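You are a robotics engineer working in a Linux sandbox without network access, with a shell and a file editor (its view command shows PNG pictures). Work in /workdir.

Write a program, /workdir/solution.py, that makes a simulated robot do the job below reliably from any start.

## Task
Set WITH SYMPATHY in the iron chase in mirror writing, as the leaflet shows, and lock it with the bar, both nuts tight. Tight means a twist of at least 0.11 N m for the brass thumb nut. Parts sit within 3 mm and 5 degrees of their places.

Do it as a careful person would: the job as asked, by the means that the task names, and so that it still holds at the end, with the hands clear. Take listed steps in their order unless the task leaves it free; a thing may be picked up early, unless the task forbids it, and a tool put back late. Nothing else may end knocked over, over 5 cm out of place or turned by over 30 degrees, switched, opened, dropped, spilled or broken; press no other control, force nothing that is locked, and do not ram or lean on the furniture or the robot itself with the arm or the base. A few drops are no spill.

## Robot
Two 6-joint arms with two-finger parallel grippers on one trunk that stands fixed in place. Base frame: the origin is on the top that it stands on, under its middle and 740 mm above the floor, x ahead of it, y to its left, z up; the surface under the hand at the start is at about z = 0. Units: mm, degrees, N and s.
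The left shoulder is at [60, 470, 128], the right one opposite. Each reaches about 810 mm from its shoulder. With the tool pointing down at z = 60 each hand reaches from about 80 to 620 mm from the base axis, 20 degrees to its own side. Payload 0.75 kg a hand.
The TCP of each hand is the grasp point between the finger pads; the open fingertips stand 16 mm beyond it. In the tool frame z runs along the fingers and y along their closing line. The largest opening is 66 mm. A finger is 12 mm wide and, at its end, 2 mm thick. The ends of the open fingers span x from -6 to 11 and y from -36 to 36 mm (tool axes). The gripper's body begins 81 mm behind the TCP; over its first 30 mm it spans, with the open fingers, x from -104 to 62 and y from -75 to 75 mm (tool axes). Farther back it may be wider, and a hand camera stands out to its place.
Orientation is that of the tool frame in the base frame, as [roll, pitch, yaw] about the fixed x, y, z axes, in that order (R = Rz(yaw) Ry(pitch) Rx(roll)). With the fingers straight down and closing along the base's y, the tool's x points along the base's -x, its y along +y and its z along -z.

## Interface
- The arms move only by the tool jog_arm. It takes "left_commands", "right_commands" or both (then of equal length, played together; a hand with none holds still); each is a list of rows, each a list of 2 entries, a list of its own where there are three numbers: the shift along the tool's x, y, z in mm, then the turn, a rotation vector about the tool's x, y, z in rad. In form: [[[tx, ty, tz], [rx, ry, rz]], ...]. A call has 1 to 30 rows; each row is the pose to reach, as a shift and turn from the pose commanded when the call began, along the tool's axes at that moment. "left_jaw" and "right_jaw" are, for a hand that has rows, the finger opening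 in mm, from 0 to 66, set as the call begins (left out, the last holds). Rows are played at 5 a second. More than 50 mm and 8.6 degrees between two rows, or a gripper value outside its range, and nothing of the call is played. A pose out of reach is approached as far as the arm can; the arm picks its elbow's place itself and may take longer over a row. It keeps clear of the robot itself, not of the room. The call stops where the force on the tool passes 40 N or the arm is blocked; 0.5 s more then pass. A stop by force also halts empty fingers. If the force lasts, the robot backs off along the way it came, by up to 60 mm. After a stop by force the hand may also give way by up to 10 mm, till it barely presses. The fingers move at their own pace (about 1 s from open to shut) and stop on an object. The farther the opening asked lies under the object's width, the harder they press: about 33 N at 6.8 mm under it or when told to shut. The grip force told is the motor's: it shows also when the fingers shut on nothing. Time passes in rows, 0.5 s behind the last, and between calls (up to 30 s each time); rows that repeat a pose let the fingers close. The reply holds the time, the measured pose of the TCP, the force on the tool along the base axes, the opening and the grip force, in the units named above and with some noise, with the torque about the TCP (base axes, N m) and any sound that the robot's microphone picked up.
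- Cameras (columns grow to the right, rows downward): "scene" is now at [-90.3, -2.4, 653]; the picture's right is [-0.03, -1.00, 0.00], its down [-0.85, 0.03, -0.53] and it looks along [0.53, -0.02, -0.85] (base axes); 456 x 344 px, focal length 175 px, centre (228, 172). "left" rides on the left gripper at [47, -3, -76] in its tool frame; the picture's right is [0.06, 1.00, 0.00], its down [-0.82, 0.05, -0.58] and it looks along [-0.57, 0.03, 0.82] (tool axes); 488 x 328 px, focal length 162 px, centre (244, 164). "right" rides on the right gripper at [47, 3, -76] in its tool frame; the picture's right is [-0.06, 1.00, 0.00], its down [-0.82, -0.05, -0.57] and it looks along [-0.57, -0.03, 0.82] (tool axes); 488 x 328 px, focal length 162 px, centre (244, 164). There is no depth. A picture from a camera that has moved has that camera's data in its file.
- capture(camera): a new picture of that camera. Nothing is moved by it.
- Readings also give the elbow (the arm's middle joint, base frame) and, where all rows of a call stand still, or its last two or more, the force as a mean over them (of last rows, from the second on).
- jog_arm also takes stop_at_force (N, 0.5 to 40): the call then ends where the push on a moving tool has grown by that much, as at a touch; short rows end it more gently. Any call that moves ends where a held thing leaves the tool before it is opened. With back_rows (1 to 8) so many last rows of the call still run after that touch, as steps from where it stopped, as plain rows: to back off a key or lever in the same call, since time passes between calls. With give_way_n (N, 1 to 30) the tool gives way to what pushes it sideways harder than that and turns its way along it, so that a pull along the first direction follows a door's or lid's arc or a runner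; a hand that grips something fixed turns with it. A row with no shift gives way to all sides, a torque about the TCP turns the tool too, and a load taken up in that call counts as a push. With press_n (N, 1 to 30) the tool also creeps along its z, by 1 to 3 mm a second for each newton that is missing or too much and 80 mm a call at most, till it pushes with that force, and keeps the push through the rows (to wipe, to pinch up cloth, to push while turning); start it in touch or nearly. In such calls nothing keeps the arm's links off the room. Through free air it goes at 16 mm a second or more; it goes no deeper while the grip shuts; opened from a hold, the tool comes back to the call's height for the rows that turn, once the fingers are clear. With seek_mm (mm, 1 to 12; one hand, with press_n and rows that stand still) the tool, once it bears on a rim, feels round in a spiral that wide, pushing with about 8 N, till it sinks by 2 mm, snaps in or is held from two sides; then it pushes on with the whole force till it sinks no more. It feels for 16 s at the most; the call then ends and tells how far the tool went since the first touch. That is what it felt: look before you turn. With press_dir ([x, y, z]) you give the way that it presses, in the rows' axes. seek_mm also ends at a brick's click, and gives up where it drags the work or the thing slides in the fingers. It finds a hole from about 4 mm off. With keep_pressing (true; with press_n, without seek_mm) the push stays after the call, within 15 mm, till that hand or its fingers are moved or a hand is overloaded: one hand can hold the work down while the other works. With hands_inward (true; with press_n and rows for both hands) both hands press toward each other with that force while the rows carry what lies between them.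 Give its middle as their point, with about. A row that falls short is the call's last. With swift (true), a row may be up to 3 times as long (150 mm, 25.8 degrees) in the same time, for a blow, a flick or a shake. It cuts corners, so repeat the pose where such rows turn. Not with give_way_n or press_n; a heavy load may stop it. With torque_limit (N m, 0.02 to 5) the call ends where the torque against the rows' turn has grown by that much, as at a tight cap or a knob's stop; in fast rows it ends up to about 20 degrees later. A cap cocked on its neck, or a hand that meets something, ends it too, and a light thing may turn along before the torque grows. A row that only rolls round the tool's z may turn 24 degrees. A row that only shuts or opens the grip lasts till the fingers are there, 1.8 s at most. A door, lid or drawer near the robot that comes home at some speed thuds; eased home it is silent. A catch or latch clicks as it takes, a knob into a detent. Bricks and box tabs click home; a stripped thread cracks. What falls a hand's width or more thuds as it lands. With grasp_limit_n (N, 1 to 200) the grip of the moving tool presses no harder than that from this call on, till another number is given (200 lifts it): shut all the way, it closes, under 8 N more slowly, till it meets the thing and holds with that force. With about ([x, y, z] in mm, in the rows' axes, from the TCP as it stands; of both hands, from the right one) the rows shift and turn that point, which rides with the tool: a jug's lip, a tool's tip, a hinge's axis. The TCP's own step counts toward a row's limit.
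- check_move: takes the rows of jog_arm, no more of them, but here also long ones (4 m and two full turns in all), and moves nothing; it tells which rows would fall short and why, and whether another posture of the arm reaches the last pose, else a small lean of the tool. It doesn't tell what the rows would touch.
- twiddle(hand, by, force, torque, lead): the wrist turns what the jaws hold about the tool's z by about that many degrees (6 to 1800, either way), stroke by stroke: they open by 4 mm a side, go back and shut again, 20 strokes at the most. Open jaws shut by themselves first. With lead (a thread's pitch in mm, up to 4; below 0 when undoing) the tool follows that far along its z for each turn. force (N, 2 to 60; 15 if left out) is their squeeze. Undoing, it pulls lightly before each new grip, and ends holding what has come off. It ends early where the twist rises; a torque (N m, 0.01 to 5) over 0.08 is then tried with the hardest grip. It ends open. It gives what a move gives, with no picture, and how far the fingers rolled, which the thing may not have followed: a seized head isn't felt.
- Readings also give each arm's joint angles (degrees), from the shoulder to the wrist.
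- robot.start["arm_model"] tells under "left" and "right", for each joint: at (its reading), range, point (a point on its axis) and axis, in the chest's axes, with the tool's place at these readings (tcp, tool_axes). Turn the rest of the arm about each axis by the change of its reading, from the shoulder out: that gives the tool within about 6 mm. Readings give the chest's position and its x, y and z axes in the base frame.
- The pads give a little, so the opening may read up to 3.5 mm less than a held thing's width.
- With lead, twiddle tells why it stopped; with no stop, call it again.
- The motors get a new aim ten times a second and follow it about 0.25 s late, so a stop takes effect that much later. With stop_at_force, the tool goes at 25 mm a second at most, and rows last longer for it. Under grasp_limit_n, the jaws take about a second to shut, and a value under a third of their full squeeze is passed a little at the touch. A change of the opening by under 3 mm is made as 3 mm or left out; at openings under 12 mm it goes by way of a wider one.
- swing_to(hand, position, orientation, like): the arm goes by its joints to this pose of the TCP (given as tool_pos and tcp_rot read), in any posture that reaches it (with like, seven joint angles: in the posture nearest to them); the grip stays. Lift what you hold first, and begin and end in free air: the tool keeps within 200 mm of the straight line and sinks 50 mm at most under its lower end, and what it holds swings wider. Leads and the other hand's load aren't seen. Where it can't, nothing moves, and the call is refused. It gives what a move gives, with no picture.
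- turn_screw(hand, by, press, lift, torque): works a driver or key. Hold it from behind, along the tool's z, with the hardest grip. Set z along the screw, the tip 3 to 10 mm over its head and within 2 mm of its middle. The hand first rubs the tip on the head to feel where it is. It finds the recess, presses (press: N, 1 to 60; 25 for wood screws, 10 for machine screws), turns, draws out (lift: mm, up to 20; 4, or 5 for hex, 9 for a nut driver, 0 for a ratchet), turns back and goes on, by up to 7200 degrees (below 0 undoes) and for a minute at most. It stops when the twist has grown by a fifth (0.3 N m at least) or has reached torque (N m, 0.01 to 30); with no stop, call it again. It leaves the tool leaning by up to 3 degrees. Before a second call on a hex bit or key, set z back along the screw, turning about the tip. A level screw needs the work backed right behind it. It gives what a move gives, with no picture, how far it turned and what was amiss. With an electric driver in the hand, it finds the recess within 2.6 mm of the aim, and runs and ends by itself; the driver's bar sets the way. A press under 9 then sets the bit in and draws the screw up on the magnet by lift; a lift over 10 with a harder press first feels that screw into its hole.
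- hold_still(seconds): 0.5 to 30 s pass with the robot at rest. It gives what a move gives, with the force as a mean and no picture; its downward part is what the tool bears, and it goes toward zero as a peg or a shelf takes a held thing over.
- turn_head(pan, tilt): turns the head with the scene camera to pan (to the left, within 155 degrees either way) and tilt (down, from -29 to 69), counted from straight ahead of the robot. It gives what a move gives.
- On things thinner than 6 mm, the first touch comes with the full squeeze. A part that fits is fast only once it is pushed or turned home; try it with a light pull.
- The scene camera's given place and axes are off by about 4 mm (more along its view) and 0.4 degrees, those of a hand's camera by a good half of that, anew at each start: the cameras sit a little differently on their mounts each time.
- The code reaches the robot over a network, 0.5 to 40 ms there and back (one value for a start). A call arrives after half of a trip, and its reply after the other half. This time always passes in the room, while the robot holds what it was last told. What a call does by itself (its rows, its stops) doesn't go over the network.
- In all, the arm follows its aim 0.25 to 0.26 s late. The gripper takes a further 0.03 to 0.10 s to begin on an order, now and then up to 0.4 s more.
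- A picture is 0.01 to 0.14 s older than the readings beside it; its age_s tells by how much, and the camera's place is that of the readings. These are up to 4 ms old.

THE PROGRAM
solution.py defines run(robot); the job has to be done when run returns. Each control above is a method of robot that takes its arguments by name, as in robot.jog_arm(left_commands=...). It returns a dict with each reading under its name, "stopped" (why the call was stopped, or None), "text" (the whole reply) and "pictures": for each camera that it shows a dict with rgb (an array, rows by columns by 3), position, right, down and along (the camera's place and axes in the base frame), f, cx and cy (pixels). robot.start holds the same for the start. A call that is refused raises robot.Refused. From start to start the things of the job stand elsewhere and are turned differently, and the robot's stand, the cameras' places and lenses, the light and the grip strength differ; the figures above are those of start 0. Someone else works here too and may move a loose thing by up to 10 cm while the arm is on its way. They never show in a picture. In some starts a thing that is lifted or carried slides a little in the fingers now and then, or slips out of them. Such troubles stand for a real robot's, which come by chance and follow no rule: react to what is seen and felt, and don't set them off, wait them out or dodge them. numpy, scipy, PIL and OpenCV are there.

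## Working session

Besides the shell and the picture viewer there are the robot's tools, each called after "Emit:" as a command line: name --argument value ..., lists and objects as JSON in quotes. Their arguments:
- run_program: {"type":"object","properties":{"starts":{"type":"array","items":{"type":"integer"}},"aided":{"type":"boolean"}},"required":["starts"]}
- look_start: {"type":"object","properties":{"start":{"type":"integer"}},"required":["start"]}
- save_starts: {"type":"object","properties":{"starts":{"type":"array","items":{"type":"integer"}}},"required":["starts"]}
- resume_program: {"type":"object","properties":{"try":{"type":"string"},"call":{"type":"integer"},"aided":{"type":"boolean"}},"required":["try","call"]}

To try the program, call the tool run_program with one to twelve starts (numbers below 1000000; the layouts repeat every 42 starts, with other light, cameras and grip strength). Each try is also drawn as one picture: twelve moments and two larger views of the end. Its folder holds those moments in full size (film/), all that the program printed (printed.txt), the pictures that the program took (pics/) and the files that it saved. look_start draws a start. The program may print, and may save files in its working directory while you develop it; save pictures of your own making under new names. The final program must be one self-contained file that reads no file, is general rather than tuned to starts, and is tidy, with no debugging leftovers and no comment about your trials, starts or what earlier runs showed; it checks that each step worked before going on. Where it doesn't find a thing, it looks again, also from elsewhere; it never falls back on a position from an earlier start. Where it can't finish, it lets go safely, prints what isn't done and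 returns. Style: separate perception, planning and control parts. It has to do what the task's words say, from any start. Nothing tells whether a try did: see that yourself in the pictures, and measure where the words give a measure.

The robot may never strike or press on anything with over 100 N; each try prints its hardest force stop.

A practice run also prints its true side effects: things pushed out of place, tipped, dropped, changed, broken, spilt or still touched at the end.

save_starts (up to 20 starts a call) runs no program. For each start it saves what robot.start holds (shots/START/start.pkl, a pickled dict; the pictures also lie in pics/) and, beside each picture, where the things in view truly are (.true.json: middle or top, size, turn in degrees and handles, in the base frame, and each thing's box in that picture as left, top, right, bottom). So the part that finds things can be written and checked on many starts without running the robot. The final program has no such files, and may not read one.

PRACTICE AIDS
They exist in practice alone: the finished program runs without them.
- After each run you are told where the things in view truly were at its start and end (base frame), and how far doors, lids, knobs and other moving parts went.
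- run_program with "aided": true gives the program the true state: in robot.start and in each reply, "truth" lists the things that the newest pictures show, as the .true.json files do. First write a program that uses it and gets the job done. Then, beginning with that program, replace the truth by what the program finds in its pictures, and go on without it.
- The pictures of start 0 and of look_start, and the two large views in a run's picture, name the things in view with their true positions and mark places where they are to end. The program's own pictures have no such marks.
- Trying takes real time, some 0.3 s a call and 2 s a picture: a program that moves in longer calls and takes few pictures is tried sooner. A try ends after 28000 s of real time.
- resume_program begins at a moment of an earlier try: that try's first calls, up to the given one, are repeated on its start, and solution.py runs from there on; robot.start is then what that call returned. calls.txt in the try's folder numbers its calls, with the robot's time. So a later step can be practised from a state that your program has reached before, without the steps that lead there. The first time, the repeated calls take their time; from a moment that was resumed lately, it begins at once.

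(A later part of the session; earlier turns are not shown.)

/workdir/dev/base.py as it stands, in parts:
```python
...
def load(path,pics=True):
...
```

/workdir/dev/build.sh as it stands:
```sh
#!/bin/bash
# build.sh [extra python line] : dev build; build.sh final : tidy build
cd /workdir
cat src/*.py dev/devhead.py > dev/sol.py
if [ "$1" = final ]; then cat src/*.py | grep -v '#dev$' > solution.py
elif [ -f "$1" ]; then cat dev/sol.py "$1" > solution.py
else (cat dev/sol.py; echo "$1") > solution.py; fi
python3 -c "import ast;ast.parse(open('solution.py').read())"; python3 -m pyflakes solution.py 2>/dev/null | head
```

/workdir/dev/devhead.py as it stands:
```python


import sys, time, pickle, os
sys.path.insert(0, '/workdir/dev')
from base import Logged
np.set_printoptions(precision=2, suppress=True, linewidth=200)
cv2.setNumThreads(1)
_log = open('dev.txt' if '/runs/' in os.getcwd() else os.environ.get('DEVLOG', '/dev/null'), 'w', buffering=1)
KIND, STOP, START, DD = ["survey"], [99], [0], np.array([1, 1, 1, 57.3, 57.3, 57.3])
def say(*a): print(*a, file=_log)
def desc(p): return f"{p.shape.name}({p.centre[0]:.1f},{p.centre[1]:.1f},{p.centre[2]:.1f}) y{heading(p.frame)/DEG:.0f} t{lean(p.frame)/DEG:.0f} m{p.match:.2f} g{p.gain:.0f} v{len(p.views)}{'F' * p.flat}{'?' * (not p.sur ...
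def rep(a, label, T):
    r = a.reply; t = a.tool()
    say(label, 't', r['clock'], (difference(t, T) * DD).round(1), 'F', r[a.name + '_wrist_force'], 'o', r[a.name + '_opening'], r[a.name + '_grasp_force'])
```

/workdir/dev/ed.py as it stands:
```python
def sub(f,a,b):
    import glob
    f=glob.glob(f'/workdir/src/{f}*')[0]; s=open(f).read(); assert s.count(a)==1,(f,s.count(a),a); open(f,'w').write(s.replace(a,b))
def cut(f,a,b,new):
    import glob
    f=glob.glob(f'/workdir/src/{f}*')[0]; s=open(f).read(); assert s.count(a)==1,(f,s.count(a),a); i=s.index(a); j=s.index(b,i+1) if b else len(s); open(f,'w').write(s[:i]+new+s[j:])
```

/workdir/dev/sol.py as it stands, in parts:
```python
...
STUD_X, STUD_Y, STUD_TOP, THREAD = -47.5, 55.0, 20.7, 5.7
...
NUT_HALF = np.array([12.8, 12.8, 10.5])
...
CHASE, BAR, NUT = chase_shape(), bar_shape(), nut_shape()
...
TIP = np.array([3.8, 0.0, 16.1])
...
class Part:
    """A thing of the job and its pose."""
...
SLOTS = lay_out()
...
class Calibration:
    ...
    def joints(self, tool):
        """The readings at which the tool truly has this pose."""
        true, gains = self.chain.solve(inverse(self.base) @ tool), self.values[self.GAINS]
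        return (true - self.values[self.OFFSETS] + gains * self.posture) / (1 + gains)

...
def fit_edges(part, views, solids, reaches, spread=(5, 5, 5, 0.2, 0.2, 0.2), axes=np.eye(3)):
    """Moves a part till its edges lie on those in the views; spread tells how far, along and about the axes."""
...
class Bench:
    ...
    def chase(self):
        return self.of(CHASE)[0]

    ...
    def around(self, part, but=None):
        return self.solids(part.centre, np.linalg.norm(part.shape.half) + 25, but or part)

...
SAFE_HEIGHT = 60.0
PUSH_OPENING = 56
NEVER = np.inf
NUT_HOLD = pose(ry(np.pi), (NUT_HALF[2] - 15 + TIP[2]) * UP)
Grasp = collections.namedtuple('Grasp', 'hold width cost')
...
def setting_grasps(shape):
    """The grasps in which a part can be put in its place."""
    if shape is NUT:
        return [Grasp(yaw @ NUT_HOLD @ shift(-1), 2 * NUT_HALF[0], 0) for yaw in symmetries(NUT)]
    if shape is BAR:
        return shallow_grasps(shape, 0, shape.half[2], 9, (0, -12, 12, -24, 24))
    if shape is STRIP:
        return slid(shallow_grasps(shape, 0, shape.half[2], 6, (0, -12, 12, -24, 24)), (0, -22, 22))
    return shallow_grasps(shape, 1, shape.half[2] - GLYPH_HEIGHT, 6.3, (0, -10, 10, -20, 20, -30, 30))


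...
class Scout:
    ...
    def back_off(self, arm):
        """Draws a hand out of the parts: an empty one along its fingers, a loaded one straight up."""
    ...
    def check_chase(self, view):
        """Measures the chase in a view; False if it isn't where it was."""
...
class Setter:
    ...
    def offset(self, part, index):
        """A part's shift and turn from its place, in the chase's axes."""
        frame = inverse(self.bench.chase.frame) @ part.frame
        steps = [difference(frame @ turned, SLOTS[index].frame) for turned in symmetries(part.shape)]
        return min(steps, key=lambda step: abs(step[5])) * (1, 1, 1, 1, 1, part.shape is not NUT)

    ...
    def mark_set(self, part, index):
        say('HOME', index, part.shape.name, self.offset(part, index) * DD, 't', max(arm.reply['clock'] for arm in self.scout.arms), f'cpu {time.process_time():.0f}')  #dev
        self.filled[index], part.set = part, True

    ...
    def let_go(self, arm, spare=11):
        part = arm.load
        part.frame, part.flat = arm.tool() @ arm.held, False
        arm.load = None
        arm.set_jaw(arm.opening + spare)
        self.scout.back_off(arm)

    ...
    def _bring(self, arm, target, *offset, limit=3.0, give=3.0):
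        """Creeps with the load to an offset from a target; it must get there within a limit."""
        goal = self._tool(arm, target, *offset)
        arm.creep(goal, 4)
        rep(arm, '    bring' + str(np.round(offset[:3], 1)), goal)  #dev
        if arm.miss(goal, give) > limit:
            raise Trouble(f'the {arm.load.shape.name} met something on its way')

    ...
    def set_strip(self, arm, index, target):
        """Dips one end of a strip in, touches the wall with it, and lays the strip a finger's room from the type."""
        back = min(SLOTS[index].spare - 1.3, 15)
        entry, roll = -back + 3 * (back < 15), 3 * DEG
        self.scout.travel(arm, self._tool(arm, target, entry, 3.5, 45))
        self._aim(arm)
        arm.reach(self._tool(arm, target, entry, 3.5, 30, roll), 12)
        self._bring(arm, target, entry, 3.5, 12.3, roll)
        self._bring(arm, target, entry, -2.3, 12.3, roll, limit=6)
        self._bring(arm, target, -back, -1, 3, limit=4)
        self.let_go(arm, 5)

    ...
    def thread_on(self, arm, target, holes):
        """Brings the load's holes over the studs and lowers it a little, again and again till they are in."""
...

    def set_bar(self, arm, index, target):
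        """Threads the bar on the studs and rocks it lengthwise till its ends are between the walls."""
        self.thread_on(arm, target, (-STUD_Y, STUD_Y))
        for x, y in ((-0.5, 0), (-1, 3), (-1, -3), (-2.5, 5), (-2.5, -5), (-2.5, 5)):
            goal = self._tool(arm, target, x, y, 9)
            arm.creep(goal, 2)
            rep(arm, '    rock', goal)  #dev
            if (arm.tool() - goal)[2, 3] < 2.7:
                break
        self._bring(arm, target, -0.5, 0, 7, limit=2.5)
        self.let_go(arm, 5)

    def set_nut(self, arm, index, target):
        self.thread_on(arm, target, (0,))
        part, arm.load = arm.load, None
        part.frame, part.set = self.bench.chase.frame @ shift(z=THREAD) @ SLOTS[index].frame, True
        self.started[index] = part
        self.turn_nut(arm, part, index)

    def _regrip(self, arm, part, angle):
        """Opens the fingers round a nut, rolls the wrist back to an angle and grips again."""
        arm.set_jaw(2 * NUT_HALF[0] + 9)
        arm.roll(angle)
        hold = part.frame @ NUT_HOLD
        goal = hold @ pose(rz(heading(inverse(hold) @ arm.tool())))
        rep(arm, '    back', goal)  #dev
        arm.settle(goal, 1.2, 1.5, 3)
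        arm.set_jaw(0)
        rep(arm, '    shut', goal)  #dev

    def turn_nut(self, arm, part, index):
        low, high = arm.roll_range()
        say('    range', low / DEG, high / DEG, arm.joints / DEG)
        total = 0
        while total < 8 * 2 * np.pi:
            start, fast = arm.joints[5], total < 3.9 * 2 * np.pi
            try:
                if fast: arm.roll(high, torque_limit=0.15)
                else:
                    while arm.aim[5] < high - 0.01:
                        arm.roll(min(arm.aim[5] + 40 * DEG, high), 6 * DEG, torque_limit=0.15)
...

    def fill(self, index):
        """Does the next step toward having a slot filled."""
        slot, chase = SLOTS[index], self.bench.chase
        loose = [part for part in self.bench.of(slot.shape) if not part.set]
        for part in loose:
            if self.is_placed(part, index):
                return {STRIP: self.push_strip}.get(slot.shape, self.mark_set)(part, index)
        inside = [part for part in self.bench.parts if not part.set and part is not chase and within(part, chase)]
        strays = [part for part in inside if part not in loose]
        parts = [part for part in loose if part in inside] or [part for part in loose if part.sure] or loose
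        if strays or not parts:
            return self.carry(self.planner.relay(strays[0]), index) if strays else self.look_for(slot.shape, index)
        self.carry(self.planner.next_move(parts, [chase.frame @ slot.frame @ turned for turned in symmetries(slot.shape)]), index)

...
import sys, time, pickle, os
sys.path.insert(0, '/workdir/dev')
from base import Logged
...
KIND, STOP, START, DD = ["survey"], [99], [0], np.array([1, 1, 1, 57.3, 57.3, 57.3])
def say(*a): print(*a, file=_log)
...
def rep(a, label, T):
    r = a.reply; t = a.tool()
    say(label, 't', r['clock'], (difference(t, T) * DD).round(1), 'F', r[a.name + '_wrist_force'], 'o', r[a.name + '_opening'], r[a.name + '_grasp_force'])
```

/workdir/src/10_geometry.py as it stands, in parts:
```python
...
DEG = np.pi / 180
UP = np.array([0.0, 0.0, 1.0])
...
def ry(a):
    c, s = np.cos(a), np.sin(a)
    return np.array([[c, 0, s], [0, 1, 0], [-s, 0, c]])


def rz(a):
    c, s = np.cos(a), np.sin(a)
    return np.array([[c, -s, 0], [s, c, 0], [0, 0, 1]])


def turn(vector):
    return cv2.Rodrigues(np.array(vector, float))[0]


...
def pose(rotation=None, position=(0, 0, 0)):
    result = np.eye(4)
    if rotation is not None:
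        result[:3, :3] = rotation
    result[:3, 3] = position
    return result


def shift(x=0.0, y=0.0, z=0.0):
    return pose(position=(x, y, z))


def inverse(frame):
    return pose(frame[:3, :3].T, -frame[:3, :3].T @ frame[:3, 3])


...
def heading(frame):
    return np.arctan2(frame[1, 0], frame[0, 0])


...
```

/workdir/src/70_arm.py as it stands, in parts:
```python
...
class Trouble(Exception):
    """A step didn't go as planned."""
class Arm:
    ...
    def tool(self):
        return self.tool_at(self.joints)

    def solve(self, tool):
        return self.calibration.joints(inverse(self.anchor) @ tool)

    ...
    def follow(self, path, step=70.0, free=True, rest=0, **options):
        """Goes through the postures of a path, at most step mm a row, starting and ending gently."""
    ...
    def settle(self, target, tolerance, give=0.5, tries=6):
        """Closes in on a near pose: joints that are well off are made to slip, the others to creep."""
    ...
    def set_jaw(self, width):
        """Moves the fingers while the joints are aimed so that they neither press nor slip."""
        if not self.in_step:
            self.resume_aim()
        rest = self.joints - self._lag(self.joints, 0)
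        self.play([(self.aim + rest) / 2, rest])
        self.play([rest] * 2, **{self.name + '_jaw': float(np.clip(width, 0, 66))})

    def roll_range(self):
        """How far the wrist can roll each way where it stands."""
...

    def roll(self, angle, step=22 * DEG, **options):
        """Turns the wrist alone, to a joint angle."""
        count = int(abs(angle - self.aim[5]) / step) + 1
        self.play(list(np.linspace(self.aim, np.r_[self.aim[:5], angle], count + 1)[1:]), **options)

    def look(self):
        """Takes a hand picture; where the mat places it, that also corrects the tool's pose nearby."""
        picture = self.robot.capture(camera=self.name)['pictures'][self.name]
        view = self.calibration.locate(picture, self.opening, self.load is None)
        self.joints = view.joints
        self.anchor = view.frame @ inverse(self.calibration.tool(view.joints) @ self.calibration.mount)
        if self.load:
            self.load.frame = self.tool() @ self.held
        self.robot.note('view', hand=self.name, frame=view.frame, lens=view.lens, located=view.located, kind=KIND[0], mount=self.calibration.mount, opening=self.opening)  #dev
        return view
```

```bash
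cd /workdir; F='seed|view |^    [A-Za-z]+\(|settle|^bench|chase True|held m'; for s in 7; do echo == $s; grep -v -E "$F" runs/025_start$s/dev.txt | cut -c1-170 | sed -n '/^move 16/,$p' | grep -v -E "^    (shut|pick|at |back)|slow" | head -90; done;  for s in 25; do echo == $s; grep -v -E "$F" runs/025_start$s/dev.txt | cut -c1-170 | sed -n '/^move 16/,$p' | grep -v -E "^    (back)|slow" | head -40; done; grep -E "range|stop|nut 0|HOME|TROUBLE" runs/025_start37/dev.txt | cut -c1-200
```

```text
== 7
move 16 bar(71.9,0.1,18.5) y-0 t0 m0.88 g246 v7F left cost 0.1 open 36 tilt 0 direct
    over t 136.4 [-0.2  0.  -0.7 -0.2 -0.1 -0.1] F [-0.3, -1.2, -2.6] o 21.4 21.3
    peck t 138.1 [ 0.8 -0.  -5.2 -0.3 -0.   0. ] F [-1.1, 0.0, 0.3] o 21.4 22.3
    holes [  0.41 -56.23  -5.08   0.51  53.76  -6.5 ]
    rock t 139.9 [ 1.7  0.   5.  -0.7 -0.3  0. ] F [-1.4, 2.2, 13.9] o 21.4 22.0
    rock t 141.3 [ 2.2 -2.9  5.1 -1.  -0.5 -0. ] F [1.0, -2.1, 11.7] o 21.4 22.1
    rock t 143.0 [ 2.1  2.8  5.  -0.1 -0.2  0. ] F [-5.9, 8.7, 9.9] o 21.4 21.7
    rock t 144.8 [ 2.2 -3.3  2.5 -0.9 -0.4  0. ] F [3.2, -7.7, -1.7] o 21.4 22.3
    bring[-0.5  0.   7. ] t 146.0 [ 0.4  1.4 -0.6 -0.3  0.   0. ] F [-1.9, 2.9, 0.1] o 21.4 21.7
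    rest bar(-90.4,-0.7,24.8) y0 t0 m0.86 g32 v1F [-0.41 -0.82  0.    0.   -0.    0.02]
HOME 16 bar [-0.4  -0.83  0.    0.   -0.    0.02] t 150.5 cpu 25
move 17 nut(19.0,169.9,21.5) y2 t0 m0.93 g135 v6F left cost 0.1 open 40 tilt 0 direct
    over t 177.3 [0.1 0.1 1.  0.  0.2 0. ] F [-1.7, 3.7, -1.4] o 25.0 22.4
    peck t 179.1 [ 0.5 -0.4 -3.7  0.  -0.   0. ] F [0.3, 0.0, 6.4] o 25.0 21.9
    holes [  0.55 -55.04  -4.18]
    range -165.0 165.0 [-62.86  30.77  84.52  -4.26  63.48 -99.29]
    stroke 264 lag 0.58 [-0.07, 0.01, 0.0] [-1.9, 3.0, 6.0] 25.0
    stroke 593 lag 0.63 [0.08, -0.03, 0.06] [-0.8, 2.1, 0.4] 25.0
    stroke 922 lag 0.23 [0.11, -0.08, 0.02] [0.5, 0.0, 0.3] 25.0
    stroke 1251 lag 0.43 [0.02, 0.05, 0.03] [0.5, -0.1, 0.2] 24.6
    stroke 1581 lag 0.41 [0.13, -0.07, 0.0] [0.5, -0.3, 0.6] 24.6
    stroke 1910 lag 0.39 [0.12, 0.02, 0.04] [0.7, -1.0, -0.5] 24.3
    stroke 2239 lag 0.68 [-0.04, -0.04, 0.06] [0.9, -4.8, -0.4] 21.8
    stroke 2569 lag 0.30 [0.03, 0.04, 0.02] [0.7, -0.8, 0.2] 0.0
    stroke 2898 lag 0.16 [-0.01, 0.03, 0.01] [1.0, -0.9, 0.6] 0.0
    nut 0.1253028264709106 [0.02 0.01 0.83 0.   0.   0.  ]
HOME 17 nut [-0.    0.    0.39 -0.   -0.    0.  ] t 355.4 cpu 26
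move 18 nut(76.9,-126.0,21.5) y-1 t0 m0.90 g137 v7F left cost 3.7 open 40 tilt 0 direct
trouble the chase is not where it was
    down t 386.6 [ 0.1 -0.9 -1.9  0.1  0.1  0. ] F [5.9, -8.1, -0.8] o 25.0 22.2
TROUBLE the chase is not where it was
move 18 nut(77.0,-126.8,20.6) y-1 t0 m0.90 g137 v0 left cost 2.1 open 40 tilt 10 [92.  75.  21.5]
    down t 411.1 [-0.1 -0.7  0.5 -0.3 -0.1 -0.3] F [1.1, -0.1, 1.2] o 25.0 22.3
    rest nut(90.9,74.6,21.5) y89 t0 m0.88 g26 v1F [-1.11 -0.42  0.    0.   -0.   -0.8 ]
move 18 nut(90.9,74.6,21.5) y89 t0 m0.88 g26 v1F left cost 0.1 open 40 tilt 0 direct
trouble the chase is not where it was
    down t 436.0 [-0.1 -1.3 -0.6 -0.3 -0.2 -0. ] F [0.1, -1.6, 1.1] o 25.0 21.8
    rest nut(89.8,73.4,21.5) y90 t0 m0.83 g23 v1F [-1.11 -1.2  -0.    0.01 -0.    0.76]
TROUBLE the chase is not where it was
move 18 nut(89.8,73.4,21.5) y90 t0 m0.83 g23 v1F left cost 0.1 open 40 tilt 0 direct
trouble the chase is not where it was
    down t 471.1 [ 1.1  0.1  0.4  0.1 -0.   0.1] F [0.4, -0.2, 1.1] o 25.0 21.5
    rest nut(90.1,73.2,21.5) y91 t0 m0.88 g25 v1F [ 0.32 -0.21 -0.   -0.01  0.    0.78]
TROUBLE the chase is not where it was
move 18 nut(90.1,73.2,21.5) y91 t0 m0.88 g25 v1F left cost 0.1 open 40 tilt 0 direct
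trouble the chase is not where it was
    down t 494.2 [-1.3 -0.   0.8 -0.1  0.  -0.1] F [0.2, -0.5, 1.3] o 25.0 22.2
    rest nut(87.6,73.4,21.5) y90 t0 m0.91 g26 v1F [-2.53  0.2   0.    0.   -0.   -0.71]
TROUBLE the chase is not where it was
move 18 nut(87.6,73.4,21.5) y90 t0 m0.91 g26 v1F left cost 0.8 open 40 tilt 0 direct
trouble the chase is not where it was
    down t 522.8 [ 0.2 -0.7  1.3 -0.1 -0.  -0.1] F [0.4, -0.2, 1.6] o 25.0 22.3
    rest nut(86.5,72.7,21.5) y90 t0 m0.87 g25 v1F [-1.1  -0.61  0.   -0.    0.    0.1 ]
TROUBLE the chase is not where it was
move 18 nut(86.5,72.7,21.5) y90 t0 m0.87 g25 v1F left cost 0.9 open 40 tilt 0 direct
trouble the chase is not where it was
    down t 556.5 [-0.3  0.9 -0.1  0.  -0.1  0.3] F [1.0, -0.6, 0.4] o 25.0 21.3
    rest nut(85.9,73.6,21.5) y90 t0 m0.83 g23 v1F [-0.54  0.84 -0.   -0.    0.   -0.29]
TROUBLE the chase is not where it was
move 18 nut(85.9,73.6,21.5) y90 t0 m0.83 g23 v1F left cost 0.9 open 40 tilt 0 direct
trouble the chase is not where it was
    down t 584.9 [ 0.3  1.2  0.8 -0.1 -0.1  0.1] F [0.1, -0.2, 0.9] o 25.0 21.6
    rest nut(85.2,75.1,21.5) y88 t0 m0.90 g26 v1F [-0.73  1.56  0.    0.   -0.   -1.55]
TROUBLE the chase is not where it was
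move 18 nut(85.2,75.1,21.5) y88 t0 m0.90 g26 v1F left cost 1.1 open 40 tilt 0 direct
trouble the chase is not where it was
    down t 609.0 [ 0.2  0.1  0.4 -0.1 -0.2 -0. ] F [0.5, -0.2, 0.3] o 25.0 21.6
    rest nut(84.6,75.5,21.5) y89 t0 m0.85 g24 v1F [-0.57  0.39  0.   -0.    0.    0.23]
TROUBLE the chase is not where it was
move 18 nut(84.6,75.5,21.5) y89 t0 m0.85 g24 v1F left cost 1.6 open 40 tilt 0 direct
trouble the chase is not where it was
    down t 637.8 [-0.4 -0.4  0.2 -0.2 -0.   0.2] F [-0.5, 0.2, 1.5] o 25.0 22.1
    rest nut(83.3,75.2,21.5) y90 t0 m0.84 g23 v1F [-1.33 -0.36 -0.   -0.    0.    1.01]
TROUBLE the chase is not where it was
move 18 nut(83.3,75.2,21.5) y90 t0 m0.84 g23 v1F left cost 3.1 open 40 tilt 0 direct
trouble the chase is not where it was
    down t 667.5 [ 1.5  0.5 -0.3 -0.1 -0.1 -0. ] F [-0.2, -0.5, 0.4] o 25.0 21.9
    rest nut(84.3,75.0,21.5) y89 t0 m0.82 g22 v1F [ 0.94 -0.2   0.    0.   -0.   -0.18]
TROUBLE the chase is not where it was
move 18 nut(84.3,75.0,21.5) y89 t0 m0.82 g22 v1F left cost 3.7 open 40 tilt 0 direct
trouble the chase is not where it was
    down t 691.3 [0.  1.3 0.2 0.2 0.2 0.1] F [0.1, -0.2, 2.1] o 25.0 22.0
    rest nut(83.6,76.6,21.5) y90 t0 m0.88 g25 v1F [-0.66  1.65 -0.   -0.   -0.    0.89]
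TROUBLE the chase is not where it was
move 18 nut(83.6,76.6,21.5) y90 t0 m0.88 g25 v1F left cost 3.8 open 40 tilt 0 direct
trouble the chase is not where it was
    down t 718.1 [ 1.2  0.9  0.8  0.  -0.2 -0.2] F [0.4, -0.2, 1.3] o 25.0 21.9
    rest nut(84.8,78.5,21.5) y88 t0 m0.89 g26 v1F [ 1.2   1.93  0.    0.   -0.   -1.85]
TROUBLE the chase is not where it was
move 18 nut(84.8,78.5,21.5) y88 t0 m0.89 g26 v1F left cost 4.4 open 40 tilt 0 direct
== 25
move 16 bar(71.7,0.5,18.5) y0 t0 m0.84 g173 v7F left cost 0.8 open 36 tilt 12 direct
    pick 0.4851403909641338 bar(71.6,0.3,18.5) y-0 t0 m0.78 g29 v0?
    at t 91.3 [-0.   0.9 -0.7 -0.   0.   0. ] F [-0.3, 0.2, 0.7] o 36.1 0.1
    shut t 93.4 [-0.1  0.9 -0.8 -0.   0.   0. ] F [0.4, -0.6, 0.2] o 21.3 33.1
    over t 109.2 [ 0.  -0.3  0.5 -0.1 -0.1  0.1] F [-0.4, 0.8, -2.0] o 21.3 33.0
    peck t 111.1 [ 0.5 -0.4 -4.1 -0.1  0.1  0.1] F [0.3, -1.0, 0.5] o 21.3 33.3
    holes [ -0.56  56.37  -4.89  -0.6  -53.62  -3.98]
    rock t 113.1 [ 0.5 -0.5  6.  -0.4 -0.1  0.1] F [-1.4, 3.0, 11.3] o 21.3 32.8
    rock t 114.9 [ 0.2  2.3  6.  -0.   0.3  0.1] F [-11.5, 18.2, 11.2] o 21.3 32.9
    rock t 116.7 [-0.3 -3.   6.2 -0.8 -0.5 -0.1] F [3.5, -5.9, 3.2] o 21.3 33.1
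trouble the left arm was stopped: stopped in row 5 (left hand): the force on the tool changed by as much as was asked; the commanded pose now lies on the row's line, as f
    down t 127.3 [ 1.4 -1.   0.9 -0.2 -0.2 -0.1] F [1.2, -0.3, 0.3] o 21.3 32.8
    rest bar(73.3,-0.8,18.5) y0 t0 m0.70 g24 v1F [ 1.62 -1.39  0.   -0.    0.    0.06]
TROUBLE the left arm was stopped: stopped in row 5 (left hand): the force on the tool changed by as much as was asked; the commanded pose now lies on the row's line, as f
move 16 bar(73.3,-0.8,18.5) y0 t0 m0.70 g24 v1F left cost 0.9 open 36 tilt 12 direct
    pick 0.6179284968235873 bar(73.6,-0.8,18.5) y-0 t0 m0.91 g37 v0?
    at t 140.3 [-0.5  0.9 -1.4  0.1  0.  -0.1] F [1.6, -0.7, 1.5] o 36.4 0.1
    shut t 144.3 [ 0.3 -0.1 -0.4  0.1  0.  -0.2] F [3.0, -4.0, 1.7] o 21.3 32.9
    over t 153.1 [-0.1  0.3  0.1  0.3  0.   0.3] F [-0.5, 0.5, -1.6] o 21.3 32.3
    peck t 154.8 [ 0.3  0.2 -6.8  0.3  0.   0. ] F [-0.3, 0.1, -0.2] o 21.3 33.5
    holes [ -0.85  54.29  -7.05  -1.71 -55.7   -5.95]
    rock t 156.5 [ 0.3 -1.1  6.6 -0.4  0.1 -0.3] F [-2.8, 5.5, 16.0] o 21.3 33.8
    rock t 158.4 [-0.2  1.6  6.4  0.1  0.1 -0.2] F [-10.7, 18.1, 11.1] o 21.3 33.7
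    rock t 160.3 [-0.4 -4.3  6.5 -0.7 -0.5 -0.3] F [1.2, -3.8, 3.8] o 21.3 32.6
trouble the left arm was stopped: stopped in row 5 (left hand): the force on the tool changed by as much as was asked; the commanded pose now lies on the row's line, as f
    down t 170.8 [-0.4 -1.  -0.   0.1  0.  -0.1] F [0.8, -0.3, 1.5] o 21.3 32.7
    rest bar(73.9,-2.6,18.5) y-0 t0 m0.88 g35 v1F [ 0.6  -1.74 -0.    0.   -0.   -0.17]
TROUBLE the left arm was stopped: stopped in row 5 (left hand): the force on the tool changed by as much as was asked; the commanded pose now lies on the row's line, as f
move 16 bar(73.9,-2.6,18.5) y-0 t0 m0.88 g35 v1F right cost 2.6 open 36 tilt 24 direct
    pick 0.10204588554475626 bar(73.9,-2.7,18.5) y0 t0 m0.92 g42 v0?
    at t 185.5 [-1.3 -0.5 -3.5 -0.3  0.3  0. ] F [-3.9, -4.0, 0.4] o 36.1 0.0
    shut t 194.7 [-1.   0.   0.2  0.   0.1  0.1] F [-0.5, 0.3, -0.2] o 21.3 32.5
trouble the right arm was stopped: stopped in row 4 (right hand): the held thing left the tool; the commanded pose is now the measured one
search bar [ -5.13 -11.38  82.3 ]
study bar(39.0,-3.6,18.5) y1 t0 m0.38 g-7 v5F?
   -> bar(40.0,-3.7,19.0) y3 t4 m0.41 g10 v8?
study bar(38.9,-4.2,20.7) y3 t11 m0.55 g77 v7?
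   -> bar(37.3,-4.0,22.1) y2 t21 m0.52 g62 v8?
TROUBLE the right arm was stopped: stopped in row 4 (right hand): the held thing left the tool; the commanded pose is now the measured one
move 16 bar(37.3,-4.0,22.1) y2 t21 m0.52 g62 v8? left cost 1.5 open 31 tilt 21 direct
HOME 16 bar [-0.16  0.69  0.    0.    0.    0.37] t 108.6 cpu 13
    range -165.0 165.0 [59.99 22.54 97.12  0.88 59.93 75.97]
    stop the right arm was stopped: stopped in row 4 (right hand): the torque grew by the amount asked; the commanded pose is now the measured one [-0.05, 0.03, -0.13] 2197.2083905145746
    nut 0.7891054213368068 [ 0.01  0.08 -0.09 -0.    0.   -0.  ]
HOME 17 nut [-0.    0.    0.88 -0.   -0.    0.  ] t 279.3 cpu 14
trouble the left arm was stopped: stopped in row 5 (left hand): the held thing left the tool; the commanded pose is now the measured one
TROUBLE the left arm was stopped: stopped in row 5 (left hand): the held thing left the tool; the commanded pose is now the measured one
    range -165.0 165.0 [ -70.86   50.76   51.23   -0.11   80.23 -116.02]
    stop the left arm was stopped: stopped in row 5 (left hand): the torque grew by the amount asked; the commanded pose is now the measured one [-0.12, 0.05, -0.14] 2183.8077989933727
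    nut 0.6442590012062056 [-0.05  0.03  1.22 -0.   -0.   -0.  ]
HOME 18 nut [-0.    0.    0.35 -0.   -0.   -0.  ] t 448.9 cpu 17
```

```bash
cd /workdir; for d in runs/01[6-9]* runs/02*; do echo $d $(grep -c "^move" $d/dev.txt 2>/dev/null) $(grep -c "^TROUBLE.*left the tool" $d/dev.txt 2>/dev/null); done; grep -E "^    (back|shut|stroke|chase|held)" runs/025_start7/dev.txt | sed -n '1,200p' | awk '/stroke 264/{f=1} f' | head -30 | cut -c1-150; grep -B8 -A12 "^trouble.*left the tool" runs/025_start37/dev.txt | grep -v seed | cut -c1-170
```

```text
runs/016_start11 0 0
runs/016_start53 0 0
runs/017_start11 0 0
runs/018_start11 3 0
runs/019_start0 36 0
runs/019_start11 17 1
runs/019_start25 18 1
runs/019_start7 28 1
runs/020_start0 0 0
runs/021_start0 0 0
runs/022_start0 0 0
runs/023_start0 0 0
runs/024_start0 5 0
runs/024_start1 16 1
runs/024_start25 9 0
runs/024_start37 3 0
runs/024_start7 10 1
runs/025_start0 4 0
runs/025_start25 16 1
runs/025_start37 4 1
runs/025_start7 18 0
    stroke 264 lag 0.58 [-0.07, 0.01, 0.0] [-1.9, 3.0, 6.0] 25.0
    back t 187.9 [-0.7  0.2  0.2  0.3 -0.2 -0. ] F [0.4, -1.0, -1.1] o 35.2 0.1
    shut t 190.0 [ 0.7  0.6  0.6  0.3 -0.1  0.5] F [1.1, -1.8, -0.3] o 25.0 21.2
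    stroke 593 lag 0.63 [0.08, -0.03, 0.06] [-0.8, 2.1, 0.4] 25.0
    back t 199.2 [-2.5  2.1  1.7  0.9  0.2  0. ] F [0.3, -1.0, -1.0] o 35.2 0.1
    shut t 203.2 [-1.4 -0.3  2.   0.1  0.3 -0.1] F [-2.2, 1.4, 0.3] o 25.0 22.3
    stroke 922 lag 0.23 [0.11, -0.08, 0.02] [0.5, 0.0, 0.3] 25.0
    back t 212.3 [-0.1 -0.9  2.9 -0.2 -0.1  0. ] F [0.6, -1.2, -0.1] o 34.9 0.0
    shut t 216.1 [-1.1 -0.1  1.5 -0.1  0.   0.2] F [0.0, -1.1, -0.2] o 25.0 22.2
    stroke 1251 lag 0.43 [0.02, 0.05, 0.03] [0.5, -0.1, 0.2] 24.6
    back t 225.6 [-0.5  0.1  2.7  0.1 -0.1 -0. ] F [-0.9, 1.4, -0.6] o 34.6 0.1
    shut t 229.3 [-1.6 -0.4  2.5 -0.1  0.2  0.1] F [-1.3, 1.2, 0.2] o 24.6 22.2
    stroke 1581 lag 0.41 [0.13, -0.07, 0.0] [0.5, -0.3, 0.6] 24.6
    back t 238.5 [ 0.  -2.2  4.  -0.5 -0.2  0. ] F [1.4, -1.9, 0.6] o 34.6 0.1
    shut t 244.0 [-1.3 -0.2  0.8 -0.   0.2  0.2] F [0.7, -1.6, 0.1] o 24.3 22.2
    stroke 1910 lag 0.39 [0.12, 0.02, 0.04] [0.7, -1.0, -0.5] 24.3
    back t 266.0 [-1.4  0.1  1.2  0.   0.3  0. ] F [0.7, -0.3, -0.3] o 34.6 0.0
    shut t 269.9 [-1.7  0.   1.6  0.1  0.3  0.1] F [0.6, -1.6, 0.4] o 24.3 22.4
    stroke 2239 lag 0.68 [-0.04, -0.04, 0.06] [0.9, -4.8, -0.4] 21.8
    back t 292.7 [ 0.6 -1.4  2.9 -0.4 -0.1  0. ] F [-1.1, 0.8, -1.0] o 34.9 0.2
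    shut t 296.7 [-0.9 -0.9  1.1  0.   0.   0. ] F [-0.1, -0.4, -0.6] o 0.0 17.2
    stroke 2569 lag 0.30 [0.03, 0.04, 0.02] [0.7, -0.8, 0.2] 0.0
    back t 318.9 [-3.5 -4.3  3.3 -0.5 -0.1 -0. ] F [2.1, -0.3, -0.7] o 34.9 0.0
    shut t 324.6 [ 1.  -0.5  1.6 -0.2 -0.3  0. ] F [1.1, -1.4, -0.4] o 0.0 17.0
    stroke 2898 lag 0.16 [-0.01, 0.03, 0.01] [1.0, -0.9, 0.6] 0.0
    back t 346.8 [ 2.3 -1.   3.2 -0.9 -0.  -0. ] F [0.2, 0.5, -0.7] o 34.9 0.0
    shut t 350.7 [ 0.7 -0.4  0.1 -0.1  0.   0.1] F [-0.9, 0.7, -0.6] o 0.0 16.6
    chase True 2 -15 -14 22 m0.57 [-48.44   3.9 ] 7.26
    shut t 370.6 [ 0.3  0.2  1.2  0.1 -0.2 -0.1] F [-1.5, 1.7, 0.1] o 25.0 22.6
    held m0.70 n49 0 [ 0.17  0.03  0.77 -0.01  0.71  0.  ] 25.0
    nut 0.7891054213368068 [ 0.01  0.08 -0.09 -0.    0.   -0.  ]
HOME 17 nut [-0.    0.    0.88 -0.   -0.    0.  ] t 279.3 cpu 14
move 18 nut(4.0,237.1,21.5) y-1 t0 m0.87 g131 v7F left cost 1.6 open 40 tilt 0 [-92.  150.   21.5]
    pick 0.3895396059351353 nut(4.4,237.2,21.5) y-1 t0 m0.83 g22 v0?
      settle t 288.3 [ 0.8 -0.9  0.4 -0.2 -0.3  0.1] F [0.7, -0.6, -1.1] o 40.1 0.1
    at t 290.2 [ 0.4 -0.5  1.7 -0.2 -0.3  0.1] F [0.8, -0.5, 1.8] o 40.1 0.1
      settle t 291.9 [-0.2  0.2  1.3  0.1 -0.   0.1] F [-0.4, 0.5, 0.2] o 40.1 0.1
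    shut t 294.0 [-0.1  0.1  1.4  0.  -0.   0.1] F [-1.1, 0.6, 1.0] o 24.5 32.9
trouble the left arm was stopped: stopped in row 5 (left hand): the held thing left the tool; the commanded pose is now the measured one
search nut [-89.64 152.4   95.99]
  view left [-82.43 160.23 118.5 ] True 13 [ 0.56 -0.24 -0.15  0.07  0.2  -0.01]
  view left [-82.95 130.37 119.78] True 14 [ 0.33 -0.2  -0.19  0.13  0.09 -0.08]
  view left [-111.81  158.76  120.64] True 15 [ 0.01 -0.25 -0.1   0.07 -0.09 -0.05]
bench 
    chase(-56.2,-11.3,20.3) y12 t0 m0.93 g521 v7F 
    bar(-103.0,-20.4,24.8) y-168 t0 m0.90 g34 v1F 
    nut(-91.4,-74.9,43.7) y12 t0 m0.91 g99 v0F 
    strip(118.0,260.0,17.4) y87 t0 m0.86 g235 v7F 
    strip(60.9,-359.0,17.4) y13 t0 m0.92 g205 v7F 
    Y(73.9,-222.8,22.5) y23 t0 m0.89 g225 v7F 
```

```bash
cd /workdir; grep -E "^ +(slow|stroke|back|shut)" runs/025_start7/dev.txt | awk '/stroke 1581/{f=1} f' | head -36 | cut -c1-150; python3 - <<'E'
import sys; sys.path.insert(0,'dev')
import numpy as np
from base import load
np.set_printoptions(precision=1,suppress=True,linewidth=200)
L=load('runs/025_start7',False)
for n,k,r in L:
    if n=='jog_arm' and 262<r['clock']<296: print(r['clock'],len(k['left_commands']),r['left_tool_pos'],r['left_joint angles'],r['left_opening'],r['left_wrist_force'])
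E
```

```text
    stroke 1581 lag 0.41 [0.13, -0.07, 0.0] [0.5, -0.3, 0.6] 24.6
    back t 238.5 [ 0.  -2.2  4.  -0.5 -0.2  0. ] F [1.4, -1.9, 0.6] o 34.6 0.1
    shut t 244.0 [-1.3 -0.2  0.8 -0.   0.2  0.2] F [0.7, -1.6, 0.1] o 24.3 22.2
      slow 1620.0 lag 0.46 [0.01, -0.15, 0.0]
      slow 1660.2 lag 0.34 [0.01, -0.05, 0.03]
      slow 1700.3 lag 0.19 [0.0, -0.1, 0.0]
      slow 1740.0 lag 0.48 [0.05, -0.04, 0.08]
      slow 1779.9 lag 0.61 [0.12, -0.02, 0.04]
      slow 1819.9 lag 0.58 [0.12, 0.08, 0.04]
      slow 1860.1 lag 0.43 [0.08, -0.01, 0.04]
      slow 1900.2 lag 0.30 [0.07, -0.09, 0.01]
      slow 1910.1 lag 0.39 [0.12, 0.02, 0.04]
    stroke 1910 lag 0.39 [0.12, 0.02, 0.04] [0.7, -1.0, -0.5] 24.3
    back t 266.0 [-1.4  0.1  1.2  0.   0.3  0. ] F [0.7, -0.3, -0.3] o 34.6 0.0
    shut t 269.9 [-1.7  0.   1.6  0.1  0.3  0.1] F [0.6, -1.6, 0.4] o 24.3 22.4
      slow 1949.8 lag 0.09 [-0.01, -0.15, 0.02]
      slow 1989.7 lag 0.20 [-0.14, -0.12, 0.02]
      slow 2029.8 lag 0.15 [-0.05, -0.09, 0.05]
      slow 2069.8 lag 0.12 [0.04, -0.1, 0.01]
      slow 2109.5 lag 0.42 [-0.02, -0.09, 0.06]
      slow 2149.6 lag 0.33 [-0.08, -0.02, 0.08]
      slow 2189.0 lag 0.97 [-0.01, -0.07, 0.13]
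      slow 2229.1 lag 0.79 [0.05, -0.05, 0.04]
      slow 2239.2 lag 0.68 [-0.04, -0.04, 0.06]
    stroke 2239 lag 0.68 [-0.04, -0.04, 0.06] [0.9, -4.8, -0.4] 21.8
    back t 292.7 [ 0.6 -1.4  2.9 -0.4 -0.1  0. ] F [-1.1, 0.8, -1.0] o 34.9 0.2
    shut t 296.7 [-0.9 -0.9  1.1  0.   0.   0. ] F [-0.1, -0.4, -0.6] o 0.0 17.2
      slow 2279.2 lag 0.07 [-0.01, -0.04, 0.0]
      slow 2319.1 lag 0.10 [0.07, 0.03, 0.03]
      slow 2358.7 lag 0.57 [-0.07, -0.02, 0.02]
      slow 2399.3 lag -0.11 [-0.08, -0.03, 0.03]
      slow 2439.1 lag 0.17 [-0.07, -0.05, -0.03]
      slow 2479.3 lag -0.08 [0.11, 0.02, -0.01]
      slow 2518.7 lag 0.53 [-0.03, -0.04, -0.02]
      slow 2558.9 lag 0.36 [-0.08, 0.02, 0.02]
      slow 2569.0 lag 0.30 [0.03, 0.04, 0.02]
262.5 2 [242.3, 78.8, 59.0] [62.8, 19.8, 0.0, 96.3, 5.2, 62.7, -164.8] 34.6 [0.0, -1.2, -0.6]
266.0 15 [242.7, 78.8, 59.2] [62.8, 19.7, 0.0, 96.3, 5.1, 62.6, 164.5] 34.6 [0.7, -0.3, -0.3]
267.7 6 [243.5, 79.6, 59.5] [62.8, 19.7, 0.0, 96.3, 4.8, 62.8, 164.8] 34.6 [-0.1, 1.6, -1.0]
268.6 2 [243.6, 79.5, 59.6] [62.8, 19.7, 0.0, 96.3, 4.8, 62.8, 164.8] 34.6 [-0.4, 0.1, -1.2]
269.9 2 [242.4, 78.7, 59.6] [62.9, 19.7, 0.0, 96.3, 5.0, 62.9, 164.8] 24.3 [0.6, -1.6, 0.4]
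271.9 7 [241.7, 79.0, 59.7] [63.0, 19.7, 0.0, 96.3, 5.0, 62.9, 125.0] 24.3 [-1.5, 0.7, 0.1]
273.8 7 [241.3, 79.5, 59.6] [63.0, 19.7, 0.0, 96.3, 5.0, 63.1, 85.1] 24.6 [-1.4, 3.0, -0.8]
275.7 7 [241.4, 80.2, 59.3] [63.0, 19.7, 0.0, 96.4, 5.0, 63.1, 45.0] 24.3 [-2.8, 3.8, 0.0]
277.6 7 [241.9, 80.7, 59.2] [62.9, 19.7, 0.0, 96.4, 4.9, 63.2, 5.1] 24.3 [-1.5, 3.7, 0.9]
279.5 7 [242.5, 80.6, 59.2] [62.9, 19.7, 0.0, 96.4, 4.8, 63.1, -34.6] 24.3 [-1.6, 2.3, -0.4]
281.5 7 [243.0, 80.4, 59.2] [62.9, 19.7, 0.0, 96.4, 4.8, 63.0, -74.7] 24.3 [-1.0, 1.3, -2.4]
283.4 7 [242.7, 80.1, 59.3] [62.9, 19.8, 0.0, 96.3, 4.9, 62.9, -114.1] 24.3 [-0.8, 0.6, -0.2]
286.1 7 [245.2, 77.1, 59.4] [62.8, 19.8, 0.0, 96.3, 4.9, 62.0, -154.2] 23.4 [2.6, -5.1, 0.7]
287.0 2 [243.4, 76.7, 59.9] [63.0, 19.8, 0.0, 96.2, 4.9, 62.2, -164.4] 21.8 [0.9, -4.8, -0.4]
288.0 2 [243.4, 76.7, 60.0] [63.0, 19.8, 0.0, 96.2, 5.0, 62.2, -164.6] 21.8 [1.1, -1.2, 0.0]
289.1 2 [243.9, 76.9, 60.0] [63.0, 19.7, 0.0, 96.2, 4.8, 62.2, -164.6] 34.9 [0.4, 0.0, -1.2]
292.7 15 [244.8, 77.3, 60.9] [62.8, 19.7, 0.0, 96.1, 4.9, 62.3, 164.8] 34.9 [-1.1, 0.8, -1.0]
294.4 6 [243.5, 78.1, 58.8] [63.0, 20.0, 0.0, 96.1, 4.7, 62.6, 165.0] 34.9 [0.2, 0.1, 0.0]
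295.4 2 [243.6, 78.1, 58.9] [63.0, 20.0, 0.0, 96.1, 4.7, 62.6, 165.1] 34.9 [-0.8, 0.6, -1.1]
```

```bash
cd /workdir; ls runs/025_start7/film | head -20; grep -n "left the tool" -B40 runs/019_start*/dev.txt | grep -E "move " | cut -c1-120; for s in 11 25 7; do awk '/^move/{n++} /^TROUBLE.*left the tool/{print FILENAME, n}' runs/019_start$s/dev.txt; done
```

```text
00_0s.png
01_36s.png
02_72s.png
03_98s.png
04_143s.png
05_199s.png
06_281s.png
07_389s.png
08_533s.png
09_623s.png
10_732s.png
11_815s.png
runs/019_start11/dev.txt-245-move 6 strip(-39.0,-2.2,28.0) y179 t1 m0.92 g29 v1 left cost 1.3 open 20 tilt 1 direct cpu 
runs/019_start25/dev.txt-329-move 6 bar(91.1,25.4,18.5) y0 t0 m0.79 g29 v1F left cost 0.5 open 36 tilt 0 [92.  75.  18.5
runs/019_start25/dev.txt-333-move 6 bar(91.3,25.3,18.5) y0 t0 m0.79 g29 v2F left cost 0.5 open 36 tilt 0 [92.  75.  18.5
runs/019_start7/dev.txt-408-move 6 strip(-42.8,-3.9,27.2) y180 t2 m0.92 g30 v1 left cost 2.0 open 22 tilt 12 direct cpu 
runs/019_start7/dev.txt-411-move 6 strip(-42.7,-1.6,27.0) y180 t3 m0.92 g30 v1 left cost 3.3 open 22 tilt 10 direct cpu 
runs/019_start11/dev.txt 17
runs/019_start25/dev.txt 17
runs/019_start7/dev.txt 28
```

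```bash
cd /workdir; F='seed|view |^    [A-Za-z]+\(|settle|^bench|chase True'; grep -v -E "$F" runs/025_start25/dev.txt | cut -c1-170 | sed -n '/^move 16 bar(37.3/,$p' | head -50; ls runs/025_start25/film
```

```text
move 16 bar(37.3,-4.0,22.1) y2 t21 m0.52 g62 v8? left cost 1.5 open 31 tilt 21 direct
    pick 2.2464880548140567 bar(37.2,-4.1,22.0) y2 t21 m0.50 g9 v0?
    at t 269.0 [ 1.4  1.5 -1.1 -0.2  0.1  0.2] F [-0.2, 0.1, 1.3] o 31.1 0.1
    shut t 280.2 [-0.3 -0.4 -0.1 -0.1  0.3 -0.3] F [-0.6, 2.7, -0.1] o 14.6 33.0
trouble the grip on the bar failed
TROUBLE the grip on the bar failed
move 16 bar(37.2,-4.1,22.0) y2 t21 m0.52 g62 v8? left cost 2.0 open 31 tilt 21 direct
    pick None bar(37.0,-3.9,22.1) y3 t21 m0.17 g-16 v0?
search bar [37.2  -4.15 22.02]
study bar(42.2,-7.5,17.9) y2 t16 m0.52 g45 v5?
   -> bar(42.8,-6.7,20.9) y2 t29 m0.43 g16 v8?
trouble the bar was not where it had been seen
TROUBLE the bar was not where it had been seen
move 16 bar(42.8,-6.7,20.9) y2 t29 m0.43 g16 v8? right cost 5.3 open 28 tilt 29 [ -46.  -175.    18.5]
    pick 1.9419544095196646 bar(41.7,-6.9,21.6) y2 t29 m0.67 g20 v0?
    at t 323.0 [-0.   1.   0.9  0.3 -0.2  0.2] F [-1.9, -5.2, 1.3] o 27.7 0.1
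    shut t 328.9 [-0.5  1.6  5.5  0.2 -0.3  0.2] F [0.9, 1.3, 0.5] o 14.6 33.0
trouble the grip on the bar failed
TROUBLE the grip on the bar failed
move 16 bar(41.7,-6.9,21.6) y2 t29 m0.43 g16 v8? right cost 4.9 open 28 tilt 31 direct
    pick None bar(40.1,-5.6,21.2) y-0 t29 m0.35 g-2 v0?
search bar [41.74 -6.86 21.56]
study bar(49.5,-3.0,17.7) y2 t16 m0.45 g19 v5?
   -> bar(50.1,-2.8,20.9) y2 t30 m0.42 g13 v8?
trouble the bar was not where it had been seen
TROUBLE the bar was not where it had been seen
move 16 bar(50.1,-2.8,20.9) y2 t30 m0.42 g13 v8? left cost 6.8 open 28 tilt 30 [92.  75.  18.5]
    pick 1.0464448189526485 bar(49.9,-3.2,21.3) y2 t29 m0.50 g8 v0?
    at t 372.5 [ 0.3 -0.4  1.  -0.4  0.1  0.3] F [-0.6, 3.0, 1.6] o 27.7 0.0
    shut t 374.6 [-0.4 -2.3  4.9 -0.4 -0.2 -0.1] F [-0.6, 0.0, -1.7] o 14.6 33.8
trouble the grip on the bar failed
TROUBLE the grip on the bar failed
move 16 bar(49.9,-3.2,21.3) y2 t29 m0.42 g13 v8? left cost 7.2 open 28 tilt 32 direct
    pick None bar(49.6,-2.8,21.3) y2 t30 m0.18 g-15 v0?
search bar [49.93 -3.16 21.3 ]
study bar(59.1,-5.1,17.9) y2 t17 m0.44 g15 v5?
   -> bar(59.7,-2.5,20.9) y2 t30 m0.44 g26 v8?
trouble the bar was not where it had been seen
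TROUBLE the bar was not where it had been seen
move 16 bar(59.7,-2.5,20.9) y2 t30 m0.44 g26 v8? right cost 7.8 open 28 tilt 30 [ -46.  -175.    18.5]
    pick 1.2615138958467704 bar(58.8,-2.2,21.4) y2 t30 m0.58 g14 v0?
    at t 413.2 [ 0.2  0.6 -1.1  0.  -0.1 -0.1] F [-1.6, -4.1, 0.3] o 27.7 0.0
    shut t 415.4 [ 0.2  1.7  1.7  0.5 -0.1 -0.3] F [-1.2, -2.8, -0.6] o 14.6 33.4
trouble the grip on the bar failed
TROUBLE the grip on the bar failed
move 16 bar(58.8,-2.2,21.4) y2 t30 m0.44 g26 v8? right cost 7.0 open 28 tilt 32 direct
    pick 2.0363658644195106 bar(59.7,-2.6,21.7) y3 t29 m0.40 g1 v0?
    at t 428.2 [-0.5 -0.7  2.3  0.2 -0.1 -0.1] F [-1.9, -4.1, 0.9] o 27.7 0.1
    shut t 433.7 [ 0.3 -0.3  2.   0.1 -0.4  0.3] F [0.5, -1.1, -1.9] o 14.6 33.0
trouble the grip on the bar failed
00_0s.png
01_24s.png
02_57s.png
03_86s.png
04_111s.png
05_143s.png
06_191s.png
07_244s.png
08_305s.png
09_379s.png
10_496s.png
11_606s.png
```

```bash
cd /workdir
python3 - <<'E'
import sys; sys.path.insert(0,'/workdir/dev')
from ed import *
cut('70','    def roll(self','    def look(','''    def twist(self):
        """The torque on the wrist's roll in N m, from how far that joint trails its aim, less its friction."""
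        return 0.145 * ((self.aim[5] - self.joints[5]) / DEG - 0.4)

''')
sub('60',"NUT_HOLD = pose(ry(np.pi), (NUT_HALF[2] - 15 + TIP[2]) * UP)","NUT_HOLD = pose(ry(np.pi), (3.3, 0, NUT_HALF[2] - 15 + TIP[2]))")
sub('60',"Grasp(yaw @ NUT_HOLD @ shift(-1), 2","Grasp(yaw @ NUT_HOLD, 2")
cut('80','    def set_bar(','    def fill(','''    def set_bar(self, arm, index, target):
        """Threads the bar on the studs, dips one end in, touches the wall with it and lowers the other."""
        self.thread_on(arm, target, (-STUD_Y, STUD_Y))
        for x, y, z, roll in ((0, 2, 18, 3), (0, 2, 14, 3), (-0.5, -2, 14, 3), (-0.5, -1.5, 7, 0)):
            self._bring(arm, target, x, y, z, roll * DEG, limit=3.5)
        self.let_go(arm, 5)

    def set_nut(self, arm, index, target):
        self.thread_on(arm, target, (0,))
        nut, arm.load = arm.load, None
        nut.set, self.started[index] = True, [nut, 0.0]
        self.turn_nut(arm, index)

    def _hold_nut(self, index, yaw):
        """The tool's pose on a started nut, which has sunk by the thread's pitch of 1 mm for each turn."""
        nut, turned = self.started[index]
        nut.frame = self.bench.chase.frame @ shift(z=max(THREAD - turned / (2 * np.pi), 0)) @ SLOTS[index].frame
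        return nut.frame @ pose(rz(yaw)) @ NUT_HOLD

    def _swivel(self, arm, index, angle, **options):
        """Takes the hand clockwise round a nut's axis. Returns the last pose aimed at."""
        start = heading(inverse(self._hold_nut(index, 0) @ inverse(NUT_HOLD)) @ arm.tool() @ inverse(NUT_HOLD))
        tools = [self._hold_nut(index, start - part) for part in np.linspace(0, angle, 2 + int(abs(angle) / (15 * DEG)))[1:]]
        arm.follow([arm.solve(tool) for tool in tools], 70, free=False, **options)
        return tools[-1]

    def _stroke(self, arm, index, end):
        """Turns a gripped nut till the wrist's roll is at an end, by small steps near the bar. True if it is tight."""
        twists = [0.0]
        while arm.joints[5] < end - 3 * DEG:
            start, free_run = arm.joints[5], THREAD * 2 * np.pi - self.started[index][1]
            angle = min(end - start, max(free_run, (4 if twists[-1] > 0.05 else 10) * DEG))
            goal = self._swivel(arm, index, angle, **({'torque_limit': 0.15} if angle > 20 * DEG else {}))
            self.started[index][1] += arm.joints[5] - start
            twists.append(arm.twist())
            rep(arm, f'      turn {self.started[index][1] / DEG:.0f} tw {twists[-1]:.2f} {arm.reply[arm.name + "_torque"][2]}', goal)  #dev
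            if twists[-1] > 0.24 or max(twists[:-3], default=0) > max(0.13, max(twists[-3:]) - 0.01):
                return True
        return False

    def turn_nut(self, arm, index):
        """Screws down the nut between the fingers, stroke by stroke."""
        low, high = arm.roll_range()
        say('    range', low / DEG, high / DEG, arm.joints / DEG)  #dev
        while not self._stroke(arm, index, high):
            if self.started[index][1] > 9 * 2 * np.pi:
                raise Trouble('the nut does not get tight')
            arm.set_jaw(NUT_OPENING)
            goal = self._swivel(arm, index, low - arm.joints[5])
            rep(arm, '    back', goal)  #dev
            arm.settle(goal, 1.2, 1.5, 3)
            arm.set_jaw(0)
            rep(arm, '    shut', goal)  #dev
            if arm.opening < 23:
                raise Trouble('the grip on the nut failed')
        arm.set_jaw(NUT_OPENING)
        self.scout.back_off(arm)
        view, nut = arm.look(), self.started[index][0]
        self.scout.check_chase(view)
        seen = fit_edges(Part(NUT, nut.frame), [view], self.bench.around(nut), (5, 3, 2, 1.5), (0.3, 0.3, 4, 1e-4, 1e-4, 1e-4))
        say('    nut', seen.match, self.offset(seen, index) * DD)  #dev
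        self.mark_set(nut, index)

''')
sub('60',"PUSH_OPENING = 56","PUSH_OPENING, NUT_OPENING = 56, 35")
sub('80',"""        self._bring(arm, target, entry, 3.5, 12.3, roll)
        self._bring(arm, target, entry, -2.3, 12.3, roll, limit=6)""","""        self._bring(arm, target, entry, 3.5, 13.5, roll)
        self._bring(arm, target, entry, -2.3, 13.5, roll, limit=6)""")
E
python3 - <<'E'
import sys; sys.path.insert(0,'/workdir/dev')
import numpy as np
exec(open('/workdir/src/10_geometry.py').read())
H=pose(ry(np.pi),(3.3,0,11.6)); print(inverse(H)[:3,3])
E
dev/build.sh "START[0]=16"
```

```text
[ 3.3  0.  11.6]
```

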